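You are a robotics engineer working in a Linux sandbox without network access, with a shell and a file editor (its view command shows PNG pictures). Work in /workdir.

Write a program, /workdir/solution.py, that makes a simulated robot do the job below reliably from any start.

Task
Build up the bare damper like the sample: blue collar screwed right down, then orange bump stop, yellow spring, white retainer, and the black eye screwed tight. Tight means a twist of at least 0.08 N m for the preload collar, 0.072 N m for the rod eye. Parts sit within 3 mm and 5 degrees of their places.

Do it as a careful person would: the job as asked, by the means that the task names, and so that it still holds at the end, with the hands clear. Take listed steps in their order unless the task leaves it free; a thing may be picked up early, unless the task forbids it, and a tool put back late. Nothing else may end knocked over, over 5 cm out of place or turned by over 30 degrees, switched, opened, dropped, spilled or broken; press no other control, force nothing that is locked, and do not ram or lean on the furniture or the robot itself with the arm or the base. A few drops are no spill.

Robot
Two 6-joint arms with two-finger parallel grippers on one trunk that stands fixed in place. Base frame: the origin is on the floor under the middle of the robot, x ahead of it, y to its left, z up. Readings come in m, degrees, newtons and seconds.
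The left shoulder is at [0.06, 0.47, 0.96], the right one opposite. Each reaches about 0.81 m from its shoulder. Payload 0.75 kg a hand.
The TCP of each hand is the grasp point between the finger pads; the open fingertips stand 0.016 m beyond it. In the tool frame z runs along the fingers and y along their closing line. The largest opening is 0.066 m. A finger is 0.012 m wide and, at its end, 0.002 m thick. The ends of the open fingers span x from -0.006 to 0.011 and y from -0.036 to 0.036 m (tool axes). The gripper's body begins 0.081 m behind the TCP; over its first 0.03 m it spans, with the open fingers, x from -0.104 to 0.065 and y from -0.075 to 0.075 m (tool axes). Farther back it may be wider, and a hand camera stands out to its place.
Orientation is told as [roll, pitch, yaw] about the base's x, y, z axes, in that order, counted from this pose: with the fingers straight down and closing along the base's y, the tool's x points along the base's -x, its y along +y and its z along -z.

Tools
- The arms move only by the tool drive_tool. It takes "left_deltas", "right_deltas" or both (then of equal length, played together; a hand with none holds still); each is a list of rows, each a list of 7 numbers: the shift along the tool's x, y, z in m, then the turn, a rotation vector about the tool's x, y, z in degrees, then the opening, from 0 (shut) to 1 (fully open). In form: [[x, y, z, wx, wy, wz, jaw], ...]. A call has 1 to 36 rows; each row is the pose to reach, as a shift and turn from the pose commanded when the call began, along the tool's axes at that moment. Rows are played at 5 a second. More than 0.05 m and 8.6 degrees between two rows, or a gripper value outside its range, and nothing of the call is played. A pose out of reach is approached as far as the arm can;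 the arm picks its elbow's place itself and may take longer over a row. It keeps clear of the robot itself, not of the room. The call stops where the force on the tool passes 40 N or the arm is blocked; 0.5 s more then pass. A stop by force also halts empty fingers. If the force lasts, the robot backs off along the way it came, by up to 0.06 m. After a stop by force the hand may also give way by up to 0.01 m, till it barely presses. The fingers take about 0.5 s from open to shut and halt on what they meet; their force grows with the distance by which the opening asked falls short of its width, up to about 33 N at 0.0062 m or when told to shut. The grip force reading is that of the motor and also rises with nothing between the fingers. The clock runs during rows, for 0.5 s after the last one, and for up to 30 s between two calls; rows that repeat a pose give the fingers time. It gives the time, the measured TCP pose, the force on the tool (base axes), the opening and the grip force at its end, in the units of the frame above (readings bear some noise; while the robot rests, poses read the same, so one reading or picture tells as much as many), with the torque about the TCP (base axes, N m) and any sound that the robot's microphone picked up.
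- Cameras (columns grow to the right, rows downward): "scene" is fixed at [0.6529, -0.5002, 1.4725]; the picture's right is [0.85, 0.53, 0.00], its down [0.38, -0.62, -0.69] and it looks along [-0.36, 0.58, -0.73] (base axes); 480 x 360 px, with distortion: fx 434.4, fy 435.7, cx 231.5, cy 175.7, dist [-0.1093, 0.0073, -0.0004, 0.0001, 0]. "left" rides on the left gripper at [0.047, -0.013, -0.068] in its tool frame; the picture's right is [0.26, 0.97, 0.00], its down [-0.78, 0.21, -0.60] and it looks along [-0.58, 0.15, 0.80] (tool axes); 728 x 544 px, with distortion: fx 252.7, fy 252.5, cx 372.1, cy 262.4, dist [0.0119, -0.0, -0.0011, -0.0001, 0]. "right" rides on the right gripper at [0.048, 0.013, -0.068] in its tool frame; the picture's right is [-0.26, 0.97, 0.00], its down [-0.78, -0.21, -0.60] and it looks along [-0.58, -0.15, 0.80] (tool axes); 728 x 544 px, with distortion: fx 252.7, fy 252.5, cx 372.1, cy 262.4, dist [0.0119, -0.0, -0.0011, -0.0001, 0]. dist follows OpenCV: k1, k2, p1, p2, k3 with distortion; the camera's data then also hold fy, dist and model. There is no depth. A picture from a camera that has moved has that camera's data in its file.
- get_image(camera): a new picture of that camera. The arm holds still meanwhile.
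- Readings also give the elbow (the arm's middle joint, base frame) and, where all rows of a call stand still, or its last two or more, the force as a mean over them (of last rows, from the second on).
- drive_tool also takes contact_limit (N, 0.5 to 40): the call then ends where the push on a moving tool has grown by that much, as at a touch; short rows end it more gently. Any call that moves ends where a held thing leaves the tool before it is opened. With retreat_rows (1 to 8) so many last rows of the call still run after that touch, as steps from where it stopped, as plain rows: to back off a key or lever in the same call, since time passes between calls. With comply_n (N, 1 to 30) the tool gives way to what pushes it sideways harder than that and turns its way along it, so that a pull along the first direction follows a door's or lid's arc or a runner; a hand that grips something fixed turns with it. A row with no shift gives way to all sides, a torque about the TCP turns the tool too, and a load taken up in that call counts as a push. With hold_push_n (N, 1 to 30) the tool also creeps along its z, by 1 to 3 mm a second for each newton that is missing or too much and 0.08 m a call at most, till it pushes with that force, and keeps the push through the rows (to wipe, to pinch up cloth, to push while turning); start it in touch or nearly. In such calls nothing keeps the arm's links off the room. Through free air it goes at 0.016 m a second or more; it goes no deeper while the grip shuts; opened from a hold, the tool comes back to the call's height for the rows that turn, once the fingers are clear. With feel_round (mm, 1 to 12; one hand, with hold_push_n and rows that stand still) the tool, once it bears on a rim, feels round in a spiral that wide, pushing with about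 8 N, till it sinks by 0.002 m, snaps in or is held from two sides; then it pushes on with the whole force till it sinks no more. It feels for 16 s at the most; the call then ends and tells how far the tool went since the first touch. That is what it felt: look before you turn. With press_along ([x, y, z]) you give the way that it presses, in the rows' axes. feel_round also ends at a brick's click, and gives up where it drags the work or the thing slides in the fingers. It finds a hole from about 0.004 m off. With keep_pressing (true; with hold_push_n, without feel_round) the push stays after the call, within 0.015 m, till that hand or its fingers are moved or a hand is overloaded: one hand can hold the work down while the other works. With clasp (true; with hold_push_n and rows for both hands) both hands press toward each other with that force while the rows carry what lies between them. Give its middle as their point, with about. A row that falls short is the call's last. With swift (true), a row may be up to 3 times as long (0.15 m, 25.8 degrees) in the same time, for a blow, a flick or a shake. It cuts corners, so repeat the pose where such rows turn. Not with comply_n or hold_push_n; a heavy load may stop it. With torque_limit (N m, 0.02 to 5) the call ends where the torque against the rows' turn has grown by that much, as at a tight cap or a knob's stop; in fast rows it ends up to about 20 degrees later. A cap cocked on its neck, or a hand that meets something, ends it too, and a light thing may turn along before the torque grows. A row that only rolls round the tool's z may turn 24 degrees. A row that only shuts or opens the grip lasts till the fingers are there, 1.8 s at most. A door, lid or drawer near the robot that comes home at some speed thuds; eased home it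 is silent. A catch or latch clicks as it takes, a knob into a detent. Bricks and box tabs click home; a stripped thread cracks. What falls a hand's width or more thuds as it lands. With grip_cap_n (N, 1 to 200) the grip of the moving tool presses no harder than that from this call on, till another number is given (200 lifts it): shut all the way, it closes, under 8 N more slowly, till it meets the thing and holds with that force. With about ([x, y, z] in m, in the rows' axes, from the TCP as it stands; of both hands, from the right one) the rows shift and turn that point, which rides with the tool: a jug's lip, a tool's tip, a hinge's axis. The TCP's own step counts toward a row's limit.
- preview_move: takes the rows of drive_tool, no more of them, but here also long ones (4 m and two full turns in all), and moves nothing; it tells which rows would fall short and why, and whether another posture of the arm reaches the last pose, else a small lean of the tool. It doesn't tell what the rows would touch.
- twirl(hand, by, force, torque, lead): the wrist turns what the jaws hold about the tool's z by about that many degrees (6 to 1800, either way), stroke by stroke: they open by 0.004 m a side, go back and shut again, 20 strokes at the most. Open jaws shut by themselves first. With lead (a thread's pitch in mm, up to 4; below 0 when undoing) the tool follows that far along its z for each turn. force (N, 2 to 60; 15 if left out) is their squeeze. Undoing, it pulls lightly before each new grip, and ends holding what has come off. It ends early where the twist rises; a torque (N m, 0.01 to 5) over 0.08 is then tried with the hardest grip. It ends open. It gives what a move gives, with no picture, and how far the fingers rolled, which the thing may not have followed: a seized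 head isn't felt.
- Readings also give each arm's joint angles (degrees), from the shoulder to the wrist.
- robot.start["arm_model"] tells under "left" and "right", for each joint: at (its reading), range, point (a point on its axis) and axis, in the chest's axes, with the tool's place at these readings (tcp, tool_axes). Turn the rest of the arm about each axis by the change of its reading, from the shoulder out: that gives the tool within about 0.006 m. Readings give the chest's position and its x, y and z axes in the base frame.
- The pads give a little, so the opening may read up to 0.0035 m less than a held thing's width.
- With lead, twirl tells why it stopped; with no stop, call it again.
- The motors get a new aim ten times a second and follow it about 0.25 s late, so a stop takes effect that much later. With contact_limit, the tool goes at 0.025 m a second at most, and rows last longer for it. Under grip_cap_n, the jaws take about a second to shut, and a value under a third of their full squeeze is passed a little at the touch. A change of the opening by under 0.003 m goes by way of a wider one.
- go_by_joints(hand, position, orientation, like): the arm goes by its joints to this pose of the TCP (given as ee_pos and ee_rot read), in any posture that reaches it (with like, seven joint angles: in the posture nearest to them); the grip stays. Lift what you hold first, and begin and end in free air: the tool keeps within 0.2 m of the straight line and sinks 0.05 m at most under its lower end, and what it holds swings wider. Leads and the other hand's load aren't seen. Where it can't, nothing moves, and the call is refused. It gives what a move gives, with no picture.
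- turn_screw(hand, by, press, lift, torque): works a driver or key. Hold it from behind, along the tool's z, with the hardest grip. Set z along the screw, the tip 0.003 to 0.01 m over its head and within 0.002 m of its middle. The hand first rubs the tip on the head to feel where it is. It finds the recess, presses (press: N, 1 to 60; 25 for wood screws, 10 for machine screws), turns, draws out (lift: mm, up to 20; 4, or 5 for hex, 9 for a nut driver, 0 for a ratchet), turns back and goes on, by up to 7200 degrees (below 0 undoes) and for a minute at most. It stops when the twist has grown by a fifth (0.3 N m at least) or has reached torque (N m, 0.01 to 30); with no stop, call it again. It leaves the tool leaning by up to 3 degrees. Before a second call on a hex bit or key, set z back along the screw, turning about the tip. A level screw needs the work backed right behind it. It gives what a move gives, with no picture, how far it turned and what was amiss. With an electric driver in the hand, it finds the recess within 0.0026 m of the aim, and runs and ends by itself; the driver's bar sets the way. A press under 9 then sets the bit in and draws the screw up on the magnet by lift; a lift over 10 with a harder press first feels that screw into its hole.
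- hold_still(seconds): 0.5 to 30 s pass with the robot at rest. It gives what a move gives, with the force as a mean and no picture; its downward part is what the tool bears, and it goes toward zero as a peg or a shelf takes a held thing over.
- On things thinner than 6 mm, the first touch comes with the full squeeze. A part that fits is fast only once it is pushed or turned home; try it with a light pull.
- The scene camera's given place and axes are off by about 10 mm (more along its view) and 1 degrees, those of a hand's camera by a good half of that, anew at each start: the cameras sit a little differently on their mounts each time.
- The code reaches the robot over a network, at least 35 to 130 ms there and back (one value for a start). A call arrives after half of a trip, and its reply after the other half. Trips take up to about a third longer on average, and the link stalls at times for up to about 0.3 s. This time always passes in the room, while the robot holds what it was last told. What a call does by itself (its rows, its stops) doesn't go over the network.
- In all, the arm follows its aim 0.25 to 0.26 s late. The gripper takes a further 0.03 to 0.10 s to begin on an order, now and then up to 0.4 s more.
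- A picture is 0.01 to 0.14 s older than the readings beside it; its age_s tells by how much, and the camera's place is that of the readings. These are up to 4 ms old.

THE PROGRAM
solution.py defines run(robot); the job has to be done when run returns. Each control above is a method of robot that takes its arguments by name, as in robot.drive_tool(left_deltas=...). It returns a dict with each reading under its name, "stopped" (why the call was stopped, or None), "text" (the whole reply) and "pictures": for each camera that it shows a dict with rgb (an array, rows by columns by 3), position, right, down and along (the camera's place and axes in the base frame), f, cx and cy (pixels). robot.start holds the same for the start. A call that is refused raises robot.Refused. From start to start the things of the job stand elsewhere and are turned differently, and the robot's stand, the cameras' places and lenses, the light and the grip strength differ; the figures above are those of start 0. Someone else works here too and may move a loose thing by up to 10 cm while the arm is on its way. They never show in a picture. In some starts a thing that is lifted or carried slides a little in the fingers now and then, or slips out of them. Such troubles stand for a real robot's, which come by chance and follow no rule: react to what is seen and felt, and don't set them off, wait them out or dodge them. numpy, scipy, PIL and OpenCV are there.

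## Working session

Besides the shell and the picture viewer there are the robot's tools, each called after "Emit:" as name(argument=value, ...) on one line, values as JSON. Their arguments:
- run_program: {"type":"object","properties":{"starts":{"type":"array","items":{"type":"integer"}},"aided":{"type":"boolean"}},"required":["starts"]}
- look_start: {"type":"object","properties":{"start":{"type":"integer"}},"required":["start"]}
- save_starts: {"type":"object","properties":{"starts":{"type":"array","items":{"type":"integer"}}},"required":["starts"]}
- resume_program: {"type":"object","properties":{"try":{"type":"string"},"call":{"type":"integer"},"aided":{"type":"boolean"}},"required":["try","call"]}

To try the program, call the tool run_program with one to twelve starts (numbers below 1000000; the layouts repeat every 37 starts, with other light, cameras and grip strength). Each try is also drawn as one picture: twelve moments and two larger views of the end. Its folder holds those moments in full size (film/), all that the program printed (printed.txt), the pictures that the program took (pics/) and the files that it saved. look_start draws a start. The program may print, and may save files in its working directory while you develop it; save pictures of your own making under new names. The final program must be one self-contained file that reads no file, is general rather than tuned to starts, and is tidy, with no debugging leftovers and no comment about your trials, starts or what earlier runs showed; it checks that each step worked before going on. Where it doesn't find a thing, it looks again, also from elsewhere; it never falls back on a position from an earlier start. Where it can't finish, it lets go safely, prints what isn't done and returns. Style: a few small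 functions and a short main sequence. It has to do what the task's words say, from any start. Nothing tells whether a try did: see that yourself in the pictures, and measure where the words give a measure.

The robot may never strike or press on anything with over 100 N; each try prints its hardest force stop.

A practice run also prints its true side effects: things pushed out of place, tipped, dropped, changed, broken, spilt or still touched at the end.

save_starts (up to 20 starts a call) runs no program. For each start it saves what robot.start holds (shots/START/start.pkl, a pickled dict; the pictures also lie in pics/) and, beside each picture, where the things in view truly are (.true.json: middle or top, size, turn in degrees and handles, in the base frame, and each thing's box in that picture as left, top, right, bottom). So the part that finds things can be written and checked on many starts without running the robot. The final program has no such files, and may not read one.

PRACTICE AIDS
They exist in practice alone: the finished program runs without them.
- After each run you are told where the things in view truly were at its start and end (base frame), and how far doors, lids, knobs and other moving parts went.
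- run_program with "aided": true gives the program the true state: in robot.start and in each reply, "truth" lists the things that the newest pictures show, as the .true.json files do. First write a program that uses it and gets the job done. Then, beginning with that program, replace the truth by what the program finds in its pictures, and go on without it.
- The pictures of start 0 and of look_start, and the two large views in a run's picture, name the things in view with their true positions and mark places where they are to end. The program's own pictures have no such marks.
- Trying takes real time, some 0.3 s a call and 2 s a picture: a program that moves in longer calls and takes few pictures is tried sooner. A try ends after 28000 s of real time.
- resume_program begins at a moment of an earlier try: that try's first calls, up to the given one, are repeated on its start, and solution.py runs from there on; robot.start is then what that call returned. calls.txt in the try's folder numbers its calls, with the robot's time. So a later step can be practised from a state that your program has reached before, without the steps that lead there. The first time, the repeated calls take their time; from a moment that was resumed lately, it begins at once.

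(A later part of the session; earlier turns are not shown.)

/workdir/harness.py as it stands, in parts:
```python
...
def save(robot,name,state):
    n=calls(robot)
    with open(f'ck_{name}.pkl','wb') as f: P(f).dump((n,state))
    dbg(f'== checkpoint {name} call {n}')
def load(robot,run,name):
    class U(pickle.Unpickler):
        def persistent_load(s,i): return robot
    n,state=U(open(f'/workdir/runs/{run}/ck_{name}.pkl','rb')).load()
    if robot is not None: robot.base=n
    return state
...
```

View /tmp/s401.png

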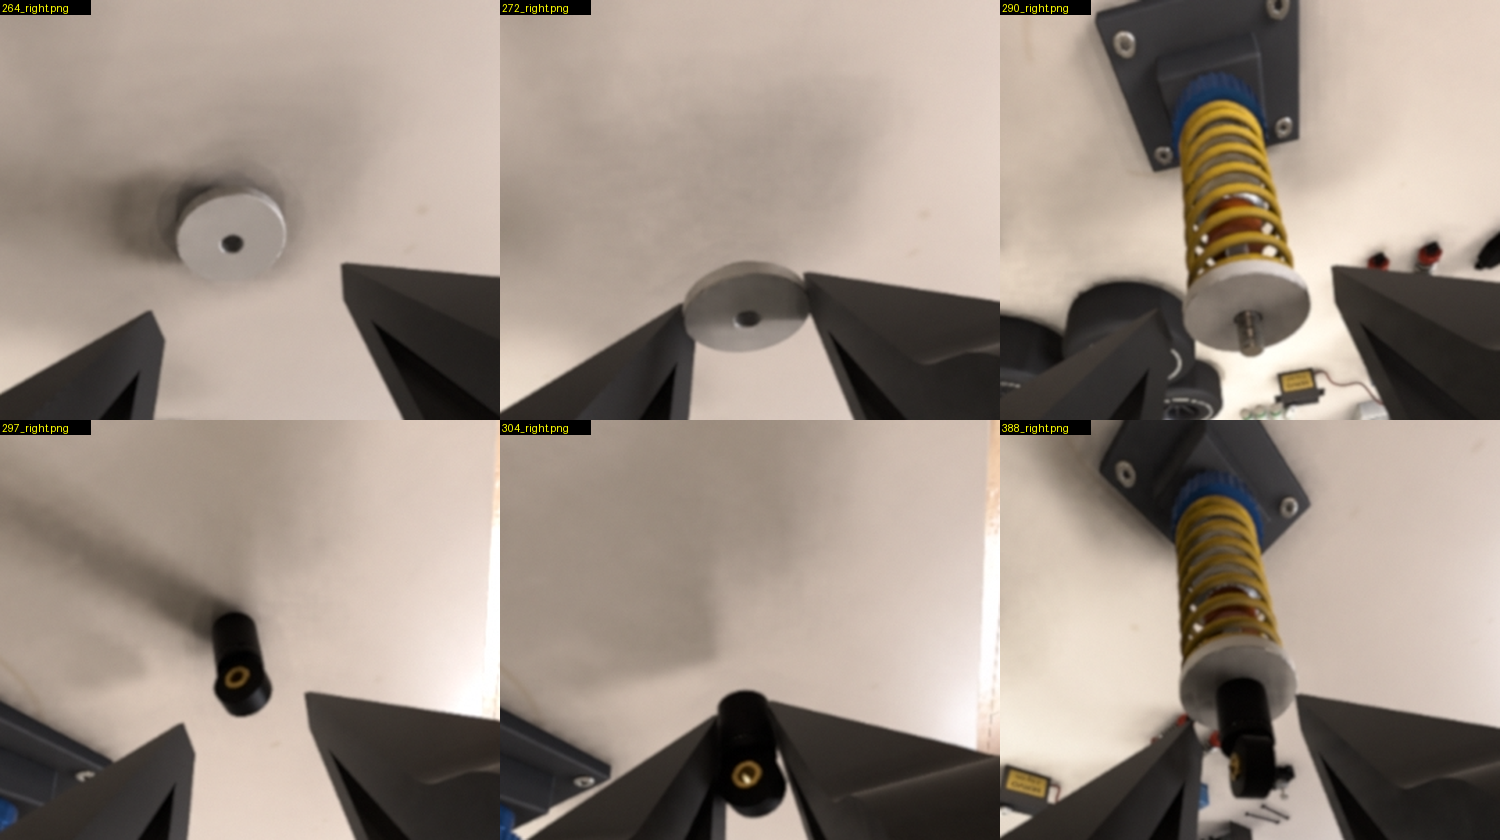

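Emit:
run_program(starts=[408,409,410,411,412,413,414,415], aided=false)

```text
start 408: the program ran to its end; ended at 725 s after 350 calls; force stops 0; side effects: none; picture: runs/054_start408/film.png
truly, at the start (base frame, m): bump stop middle [0.299, 0.013, 0.756], turned 84.0 degrees; coil spring middle [0.482, 0.155, 0.787], turned -29.0 degrees; spring retainer middle [0.356, -0.058, 0.754], turned 76.0 degrees; preload collar middle [0.392, 0.037, 0.754], turned 19.0 degrees; rod eye middle [0.41, -0.118, 0.765], turned -153.0 degrees; hub carrier middle [0.568, 0.186, 0.766], turned -70.0 degrees; hub carrier middle [0.568, 0.138, 0.766], turned -120.0 degrees; model shock absorber middle [0.567, 0.085, 0.757], turned -90.0 degrees; model shock absorber middle [0.567, 0.05, 0.757], turned -90.0 degrees; shock absorber rod middle [0.592, 0.085, 0.757], slid to -0.0 (shut 0.0, open 0.011); shock absorber rod middle [0.592, 0.05, 0.757], slid to -0.0 (shut 0.0, open 0.011); tester switch middle [0.64, 0.11, 0.78], slid to 0.0 (shut 0.0, open 0.01); narrow model wheel middle [0.575, -0.135, 0.771], turned -40.0 degrees; drive shaft middle [0.628, 0.26, 0.753], turned -94.0 degrees
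truly, at the end (base frame, m): bump stop middle [0.435, -0.04, 0.844], turned 25.0 degrees; coil spring middle [0.435, -0.041, 0.833], turned -53.0 degrees; spring retainer middle [0.435, -0.04, 0.869], turned 46.0 degrees; preload collar middle [0.435, -0.04, 0.791], turned 42.0 degrees; rod eye middle [0.435, -0.04, 0.889], turned 113.0 degrees; cooling head middle [0.41, -0.455, 0.764], turned -90.0 degrees; silencer middle [0.515, -0.428, 0.757], turned -90.0 degrees
truly, parts that move: shock absorber rod slides from 0 (shut) to 11 (open) mm: -0 at the start, -0 to -0 on the way, -0 at the end; tester switch slides from 0 (shut) to 10 (open) mm: 0 at the start, 0 to 0 on the way, 0 at the end; tester knob turns from 0 (shut) to 135 (open) degrees: 45 at the start, 45 to 45 on the way, 45 at the end; servo arm turns from -70 (shut) to 70 (open) degrees: 20 at the start, 20 to 20 on the way, 20 at the end; top desk cabinet drawer slides from 0 (shut) to 315 (open) mm: 0 at the start, 0 to 0 on the way, 0 at the end
The damper is built up.

start 409: the program ran to its end; ended at 1007 s after 536 calls; force stops 0; side effects: none; picture: runs/054_start409/film.png
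truly, at the start (base frame, m): bump stop middle [0.36, 0.106, 0.756], turned -29.0 degrees; coil spring middle [0.457, 0.112, 0.787], turned -39.0 degrees; spring retainer middle [0.442, -0.115, 0.754], turned -22.0 degrees; preload collar middle [0.409, 0.051, 0.754], turned -171.0 degrees; rod eye middle [0.509, -0.087, 0.765], turned -126.0 degrees
truly, at the end (base frame, m): bump stop middle [0.485, 0.01, 0.844], turned 29.0 degrees; coil spring middle [0.485, 0.011, 0.833], turned -45.0 degrees; spring retainer middle [0.485, 0.01, 0.869], turned 53.0 degrees; preload collar middle [0.485, 0.01, 0.791], turned -180.0 degrees; rod eye middle [0.485, 0.01, 0.889], turned -144.0 degrees; cooling head middle [0.46, -0.405, 0.764], turned -90.0 degrees; cylinder liner middle [0.44, -0.475, 0.755], turned -90.0 degrees; silencer middle [0.565, -0.378, 0.757], turned -90.0 degrees
truly, parts that move: shock absorber rod slides from 0 (shut) to 11 (open) mm: -0 at the start, -0 to -0 on the way, -0 at the end; tester switch slides from 0 (shut) to 10 (open) mm: 0 at the start, 0 to 0 on the way, 0 at the end; servo arm turns from -70 (shut) to 70 (open) degrees: 20 at the start, 20 to 20 on the way, 20 at the end; tester knob turns from 0 (shut) to 135 (open) degrees: 45 at the start, 45 to 45 on the way, 45 at the end; top desk cabinet drawer slides from 0 (shut) to 315 (open) mm: 0 at the start, 0 to 0 on the way, 0 at the end
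The orange bump stop: it slid in the fingers.
The damper is built up.

start 410: the program ran to its end; ended at 776 s after 392 calls; force stops 0; side effects: none; picture: runs/054_start410/film.png
truly, at the start (base frame, m): bump stop middle [0.378, 0.04, 0.756], turned -16.0 degrees; coil spring middle [0.403, 0.129, 0.787], turned -38.0 degrees; spring retainer middle [0.378, -0.29, 0.754], turned 36.0 degrees; preload collar middle [0.484, -0.005, 0.754], turned -33.0 degrees; rod eye middle [0.355, -0.081, 0.765], turned 14.0 degrees; narrow model wheel middle [0.575, -0.185, 0.771], turned -40.0 degrees; wide model wheel middle [0.58, -0.29, 0.776], turned -90.0 degrees; model shock absorber middle [0.567, 0.0, 0.757], turned -90.0 degrees; shock absorber rod middle [0.592, 0.0, 0.757], slid to -0.0 (shut 0.0, open 0.011); model shock absorber middle [0.567, 0.035, 0.757], turned -90.0 degrees; shock absorber rod middle [0.592, 0.035, 0.757], slid to -0.0 (shut 0.0, open 0.011)
truly, at the end (base frame, m): bump stop middle [0.435, -0.09, 0.844], turned -27.0 degrees; coil spring middle [0.435, -0.089, 0.833], turned -46.0 degrees; spring retainer middle [0.435, -0.09, 0.869], turned 69.0 degrees; preload collar middle [0.435, -0.09, 0.791], turned 12.0 degrees; rod eye middle [0.435, -0.09, 0.889], turned -94.0 degrees; cooling head middle [0.41, -0.505, 0.764], turned -90.0 degrees; cylinder liner middle [0.39, -0.575, 0.755], turned -90.0 degrees; silencer middle [0.515, -0.478, 0.757], turned -90.0 degrees; wide model wheel middle [0.58, -0.29, 0.776], turned -90.0 degrees
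truly, parts that move: shock absorber rod slides from 0 (shut) to 11 (open) mm: -0 at the start, -0 to -0 on the way, -0 at the end; tester switch slides from 0 (shut) to 10 (open) mm: 0 at the start, 0 to 0 on the way, 0 at the end; tester knob turns from 0 (shut) to 135 (open) degrees: 45 at the start, 45 to 45 on the way, 45 at the end; servo arm turns from -70 (shut) to 70 (open) degrees: 20 at the start, 20 to 20 on the way, 20 at the end; top desk cabinet drawer slides from 0 (shut) to 315 (open) mm: 0 at the start, 0 to 0 on the way, 0 at the end
The damper is built up.

start 411: the program ran to its end; ended at 763 s after 365 calls; force stops 0; side effects: none; picture: runs/054_start411/film.png
truly, at the start (base frame, m): bump stop middle [0.29, -0.026, 0.756], turned -161.0 degrees; coil spring middle [0.381, 0.045, 0.787], turned 85.0 degrees; spring retainer middle [0.396, -0.177, 0.754], turned 146.0 degrees; preload collar middle [0.348, -0.012, 0.754], turned 54.0 degrees; rod eye middle [0.394, -0.314, 0.765], turned -60.0 degrees; wheel nut middle [0.565, 0.09, 0.78], turned -120.0 degrees; model shock absorber middle [0.567, 0.0, 0.757], turned -90.0 degrees; model shock absorber middle [0.567, 0.035, 0.757], turned -90.0 degrees; hub carrier middle [0.567, 0.089, 0.766], turned -120.0 degrees; shock absorber rod middle [0.592, 0.0, 0.757], slid to -0.0 (shut 0.0, open 0.011); shock absorber rod middle [0.592, 0.035, 0.757], slid to -0.0 (shut 0.0, open 0.011); hub carrier middle [0.568, 0.136, 0.766], turned -70.0 degrees; narrow model wheel middle [0.575, -0.185, 0.771], turned -40.0 degrees; tester switch middle [0.64, 0.06, 0.78], slid to 0.0 (shut 0.0, open 0.01)
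truly, at the end (base frame, m): bump stop middle [0.435, -0.09, 0.844], turned 135.0 degrees; coil spring middle [0.435, -0.09, 0.833], turned 69.0 degrees; spring retainer middle [0.435, -0.09, 0.869], turned 148.0 degrees; preload collar middle [0.435, -0.09, 0.791], turned 16.0 degrees; rod eye middle [0.435, -0.09, 0.889], turned -89.0 degrees; cooling head middle [0.41, -0.505, 0.764], turned -90.0 degrees; cylinder liner middle [0.39, -0.575, 0.755], turned -90.0 degrees; silencer middle [0.515, -0.478, 0.757], turned -90.0 degrees; wide model wheel middle [0.58, -0.29, 0.776], turned -90.0 degrees
truly, parts that move: shock absorber rod slides from 0 (shut) to 11 (open) mm: -0 at the start, -0 to -0 on the way, -0 at the end; tester switch slides from 0 (shut) to 10 (open) mm: 0 at the start, 0 to 0 on the way, 0 at the end; tester knob turns from 0 (shut) to 135 (open) degrees: 45 at the start, 45 to 45 on the way, 45 at the end; servo arm turns from -70 (shut) to 70 (open) degrees: 20 at the start, 20 to 20 on the way, 20 at the end; top desk cabinet drawer slides from 0 (shut) to 315 (open) mm: 0 at the start, 0 to 0 on the way, 0 at the end
The damper is built up.

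start 412: the program ran to its end; ended at 791 s after 377 calls; force stops 0; side effects: none; picture: runs/054_start412/film.png
truly, at the start (base frame, m): bump stop middle [0.348, 0.093, 0.756], turned 144.0 degrees; coil spring middle [0.436, 0.145, 0.787], turned 154.0 degrees; spring retainer middle [0.383, 0.017, 0.754], turned 24.0 degrees; preload collar middle [0.467, 0.065, 0.754], turned -137.0 degrees; rod eye middle [0.289, -0.031, 0.765], turned -175.0 degrees; wheel nut middle [0.565, 0.135, 0.78], turned -70.0 degrees; wheel nut middle [0.565, 0.09, 0.78], turned -120.0 degrees; hub carrier middle [0.568, 0.136, 0.766], turned -70.0 degrees; narrow model wheel middle [0.575, -0.185, 0.771], turned -40.0 degrees; hub carrier middle [0.567, 0.089, 0.766], turned -120.0 degrees; model shock absorber middle [0.567, 0.0, 0.757], turned -90.0 degrees; drive shaft middle [0.628, 0.21, 0.753], turned -94.0 degrees; wide model wheel middle [0.58, -0.29, 0.776], turned -90.0 degrees; shock absorber rod middle [0.592, 0.0, 0.757], slid to -0.0 (shut 0.0, open 0.011); shock absorber rod middle [0.592, 0.035, 0.757], slid to -0.0 (shut 0.0, open 0.011); drive shaft middle [0.65, 0.21, 0.753], turned -84.0 degrees
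truly, at the end (base frame, m): bump stop middle [0.435, -0.09, 0.844], turned 162.0 degrees; coil spring middle [0.435, -0.09, 0.833], turned 166.0 degrees; spring retainer middle [0.435, -0.09, 0.869], turned -20.0 degrees; preload collar middle [0.435, -0.09, 0.791], turned -144.0 degrees; rod eye middle [0.435, -0.09, 0.889], turned -37.0 degrees; cooling head middle [0.41, -0.505, 0.764], turned -90.0 degrees; cylinder liner middle [0.39, -0.575, 0.755], turned -90.0 degrees; silencer middle [0.515, -0.478, 0.757], turned -90.0 degrees; wide model wheel middle [0.58, -0.29, 0.776], turned -90.0 degrees
truly, parts that move: shock absorber rod slides from 0 (shut) to 11 (open) mm: -0 at the start, -0 to -0 on the way, -0 at the end; tester switch slides from 0 (shut) to 10 (open) mm: 0 at the start, 0 to 0 on the way, 0 at the end; tester knob turns from 0 (shut) to 135 (open) degrees: 45 at the start, 45 to 45 on the way, 45 at the end; servo arm turns from -70 (shut) to 70 (open) degrees: 20 at the start, 20 to 20 on the way, 20 at the end; top desk cabinet drawer slides from 0 (shut) to 315 (open) mm: 0 at the start, 0 to 0 on the way, 0 at the end
The damper is built up.

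start 413: the program ran to its end; ended at 844 s after 439 calls; force stops 0; side effects: none; picture: runs/054_start413/film.png
truly, at the start (base frame, m): bump stop middle [0.393, -0.006, 0.756], turned -110.0 degrees; coil spring middle [0.463, 0.005, 0.787], turned 108.0 degrees; spring retainer middle [0.461, -0.237, 0.754], turned 89.0 degrees; preload collar middle [0.506, -0.064, 0.754], turned -166.0 degrees; rod eye middle [0.382, -0.229, 0.765], turned -159.0 degrees; hub carrier middle [0.618, 0.086, 0.766], turned -70.0 degrees; hub carrier middle [0.617, 0.039, 0.766], turned -120.0 degrees; model shock absorber middle [0.617, -0.015, 0.757], turned -90.0 degrees; model shock absorber middle [0.617, -0.05, 0.757], turned -90.0 degrees; shock absorber rod middle [0.642, -0.015, 0.757], slid to -0.0 (shut 0.0, open 0.011); shock absorber rod middle [0.642, -0.05, 0.757], slid to -0.0 (shut 0.0, open 0.011); tester switch middle [0.69, 0.01, 0.78], slid to 0.0 (shut 0.0, open 0.01); drive shaft middle [0.678, 0.16, 0.753], turned -94.0 degrees
truly, at the end (base frame, m): bump stop middle [0.485, -0.14, 0.844], turned -98.0 degrees; coil spring middle [0.486, -0.14, 0.833], turned 83.0 degrees; spring retainer middle [0.485, -0.14, 0.869], turned 94.0 degrees; preload collar middle [0.485, -0.14, 0.791], turned 69.0 degrees; rod eye middle [0.485, -0.14, 0.889], turned 157.0 degrees; silencer middle [0.565, -0.528, 0.757], turned -90.0 degrees
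truly, parts that move: shock absorber rod slides from 0 (shut) to 11 (open) mm: -0 at the start, -0 to -0 on the way, -0 at the end; tester switch slides from 0 (shut) to 10 (open) mm: 0 at the start, 0 to 0 on the way, 0 at the end; tester knob turns from 0 (shut) to 135 (open) degrees: 45 at the start, 45 to 45 on the way, 45 at the end; servo arm turns from -70 (shut) to 70 (open) degrees: 20 at the start, 20 to 20 on the way, 20 at the end; top desk cabinet drawer slides from 0 (shut) to 315 (open) mm: 0 at the start, 0 to 0 on the way, 0 at the end; second desk cabinet drawer slides from 0 (shut) to 315 (open) mm: 0 at the start, 0 to 0 on the way, 0 at the end
The damper is built up.

start 414: the program ran to its end; ended at 1127 s after 510 calls; force stops 0; side effects: none; picture: runs/054_start414/film.png
truly, at the start (base frame, m): bump stop middle [0.324, 0.1, 0.756], turned 142.0 degrees; coil spring middle [0.497, 0.148, 0.787], turned 178.0 degrees; spring retainer middle [0.461, -0.078, 0.754], turned -39.0 degrees; preload collar middle [0.51, 0.097, 0.754], turned -178.0 degrees; rod eye middle [0.349, -0.108, 0.765], turned 16.0 degrees; wheel nut middle [0.565, 0.19, 0.78], turned -120.0 degrees; hub carrier middle [0.568, 0.188, 0.766], turned -120.0 degrees; hub carrier middle [0.568, 0.236, 0.766], turned -70.0 degrees; model shock absorber middle [0.567, 0.135, 0.757], turned -90.0 degrees; model shock absorber middle [0.567, 0.1, 0.757], turned -90.0 degrees; shock absorber rod middle [0.592, 0.135, 0.757], slid to -0.0 (shut 0.0, open 0.011); shock absorber rod middle [0.592, 0.1, 0.757], slid to -0.0 (shut 0.0, open 0.011); tester switch middle [0.64, 0.16, 0.78], slid to 0.0 (shut 0.0, open 0.01); tester knob middle [0.67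, 0.155, 0.782], turned to 45.0 degrees (shut 0.0, open 135.0); drive shaft middle [0.628, 0.31, 0.753], turned -94.0 degrees; drive shaft middle [0.65, 0.31, 0.753], turned -84.0 degrees
truly, at the end (base frame, m): bump stop middle [0.435, 0.01, 0.844], turned 159.0 degrees; coil spring middle [0.435, 0.009, 0.833], turned 175.0 degrees; spring retainer middle [0.435, 0.01, 0.869], turned 29.0 degrees; preload collar middle [0.435, 0.01, 0.791], turned 70.0 degrees; rod eye middle [0.435, 0.01, 0.889], turned -43.0 degrees; cooling head middle [0.41, -0.405, 0.764], turned -90.0 degrees; cylinder liner middle [0.39, -0.475, 0.755], turned -90.0 degrees; silencer middle [0.515, -0.378, 0.757], turned -90.0 degrees
truly, parts that move: shock absorber rod slides from 0 (shut) to 11 (open) mm: -0 at the start, -0 to -0 on the way, -0 at the end; tester switch slides from 0 (shut) to 10 (open) mm: 0 at the start, 0 to 0 on the way, 0 at the end; tester knob turns from 0 (shut) to 135 (open) degrees: 45 at the start, 45 to 45 on the way, 45 at the end; servo arm turns from -70 (shut) to 70 (open) degrees: 20 at the start, 20 to 20 on the way, 20 at the end
The blue collar: it is not where it was.
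The blue collar: it is not where it was.
The orange bump stop: it is not where it was.
The damper is built up.

start 415: the program ran to its end; ended at 742 s after 362 calls; force stops 0; side effects: none; picture: runs/054_start415/film.png
truly, at the start (base frame, m): bump stop middle [0.294, 0.051, 0.756], turned 130.0 degrees; coil spring middle [0.451, 0.217, 0.787], turned -142.0 degrees; spring retainer middle [0.391, -0.06, 0.754], turned 134.0 degrees; preload collar middle [0.449, 0.118, 0.754], turned 126.0 degrees; rod eye middle [0.326, -0.1, 0.765], turned 68.0 degrees; wheel nut middle [0.565, 0.19, 0.78], turned -120.0 degrees; narrow model wheel middle [0.575, -0.085, 0.771], turned -40.0 degrees
truly, at the end (base frame, m): bump stop middle [0.435, 0.01, 0.844], turned -107.0 degrees; coil spring middle [0.436, 0.01, 0.833], turned -162.0 degrees; spring retainer middle [0.435, 0.01, 0.869], turned 173.0 degrees; preload collar middle [0.435, 0.01, 0.791], turned 88.0 degrees; rod eye middle [0.435, 0.01, 0.889], turned 4.0 degrees; cooling head middle [0.41, -0.405, 0.764], turned -90.0 degrees; cylinder liner middle [0.39, -0.475, 0.755], turned -90.0 degrees; silencer middle [0.515, -0.378, 0.757], turned -90.0 degrees; wheel nut middle [0.565, 0.19, 0.78], turned -120.0 degrees
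truly, parts that move: shock absorber rod slides from 0 (shut) to 11 (open) mm: -0 at the start, -0 to -0 on the way, -0 at the end; tester switch slides from 0 (shut) to 10 (open) mm: 0 at the start, 0 to 0 on the way, 0 at the end; servo arm turns from -70 (shut) to 70 (open) degrees: 20 at the start, 20 to 20 on the way, 20 at the end; tester knob turns from 0 (shut) to 135 (open) degrees: 45 at the start, 45 to 45 on the way, 45 at the end
The damper is built up.
```

```bash
cd /workdir && md5sum solution.py final_053.py && python3 - <<'E'
from PIL import Image, ImageDraw
import glob,json
def sheet(run,lo,hi,out):
    f=sorted(glob.glob(f'runs/{run}/pics/*.png'),key=lambda f:int(f.split('/')[-1].split('_')[0]))
    f=[n for n in f if not n.split('/')[-1].startswith('000')]
    z=lambda n:json.load(open(n.replace('.png','.json')))['position'][2]
    close=[n for n in f if z(n)<0.99][lo:hi]
    W,H=266,222
    im=Image.new('RGB',(W*6,H*((len(close)+5)//6)))
    for i,n in enumerate(close):
        p=Image.open(n).convert('RGB').crop((160,0,600,368)).resize((W,H),Image.LANCZOS)
        d=ImageDraw.Draw(p); d.rectangle((0,0,90,14),fill='black'); d.text((2,2),n.split('/')[-1],fill='yellow')
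        im.paste(p,(i%6*W,i//6*H))
    im.save(out);print(run,len(close))
sheet('054_start409',0,36,'/tmp/s409.png');sheet('054_start414',0,24,'/tmp/s414.png')
E
```

```text
8c8a2ed44d6b9ffb79ad6d26e8d77b4f  solution.py
8c8a2ed44d6b9ffb79ad6d26e8d77b4f  final_053.py
054_start409 36
054_start414 24
```

View /tmp/s409.png

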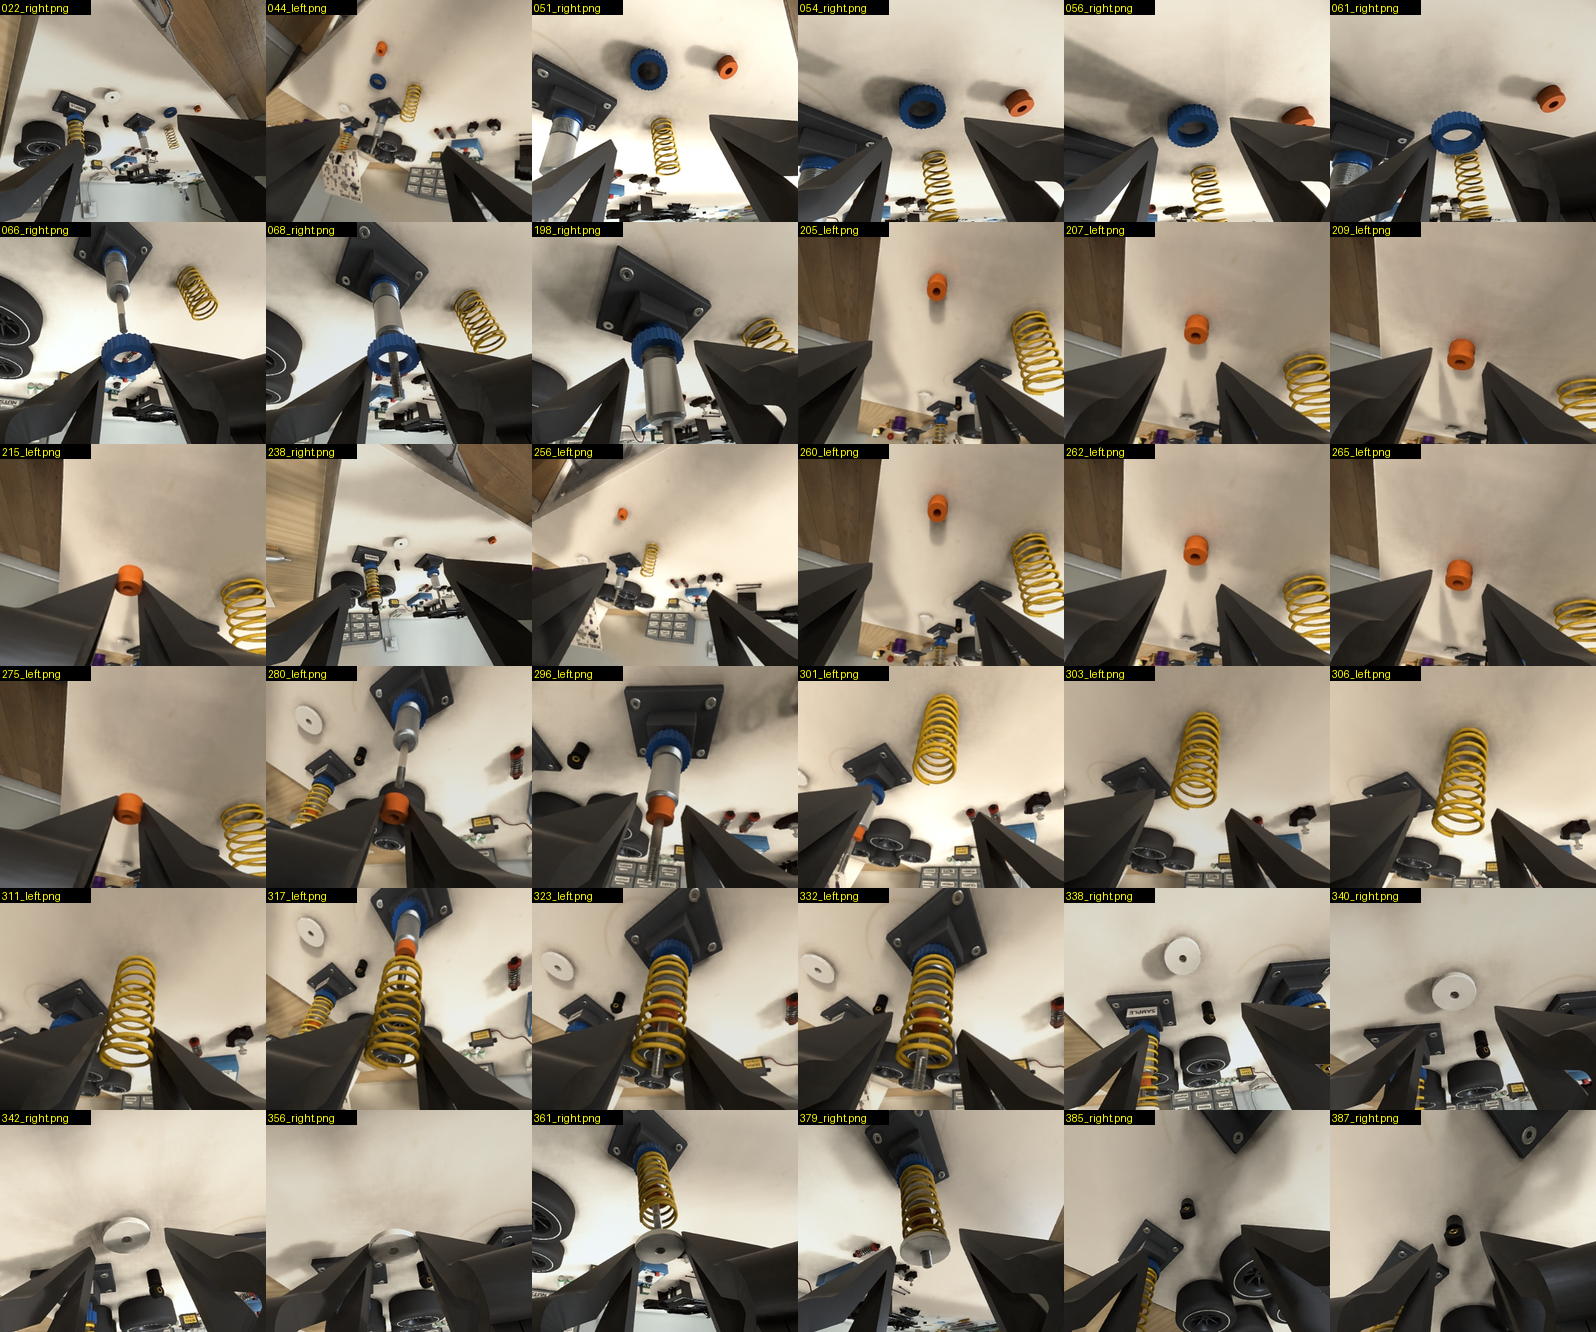

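View /tmp/s414.png

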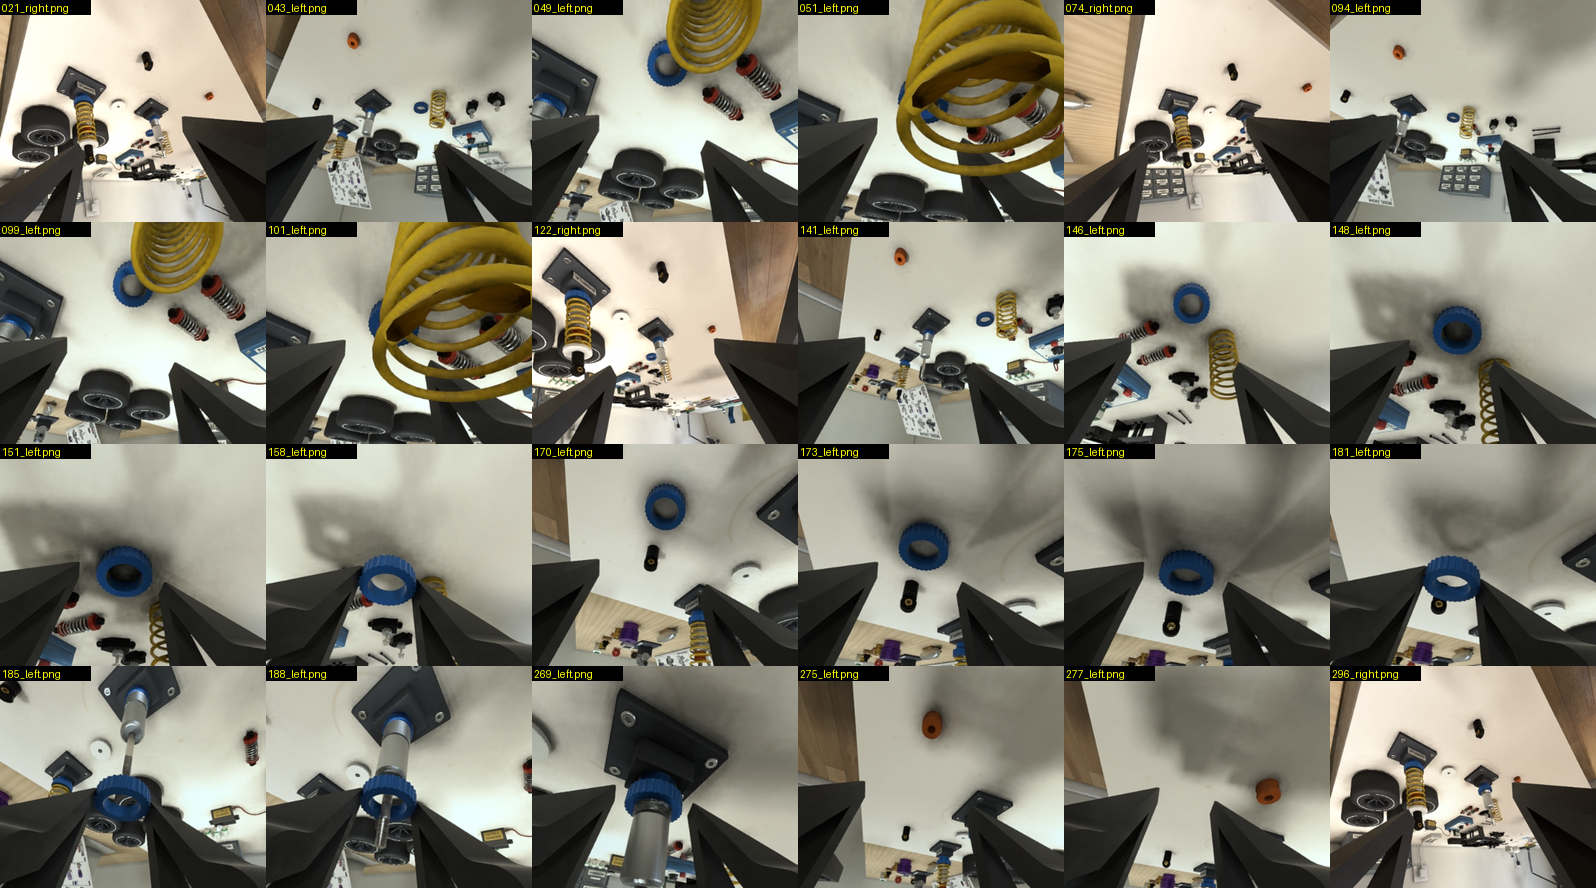

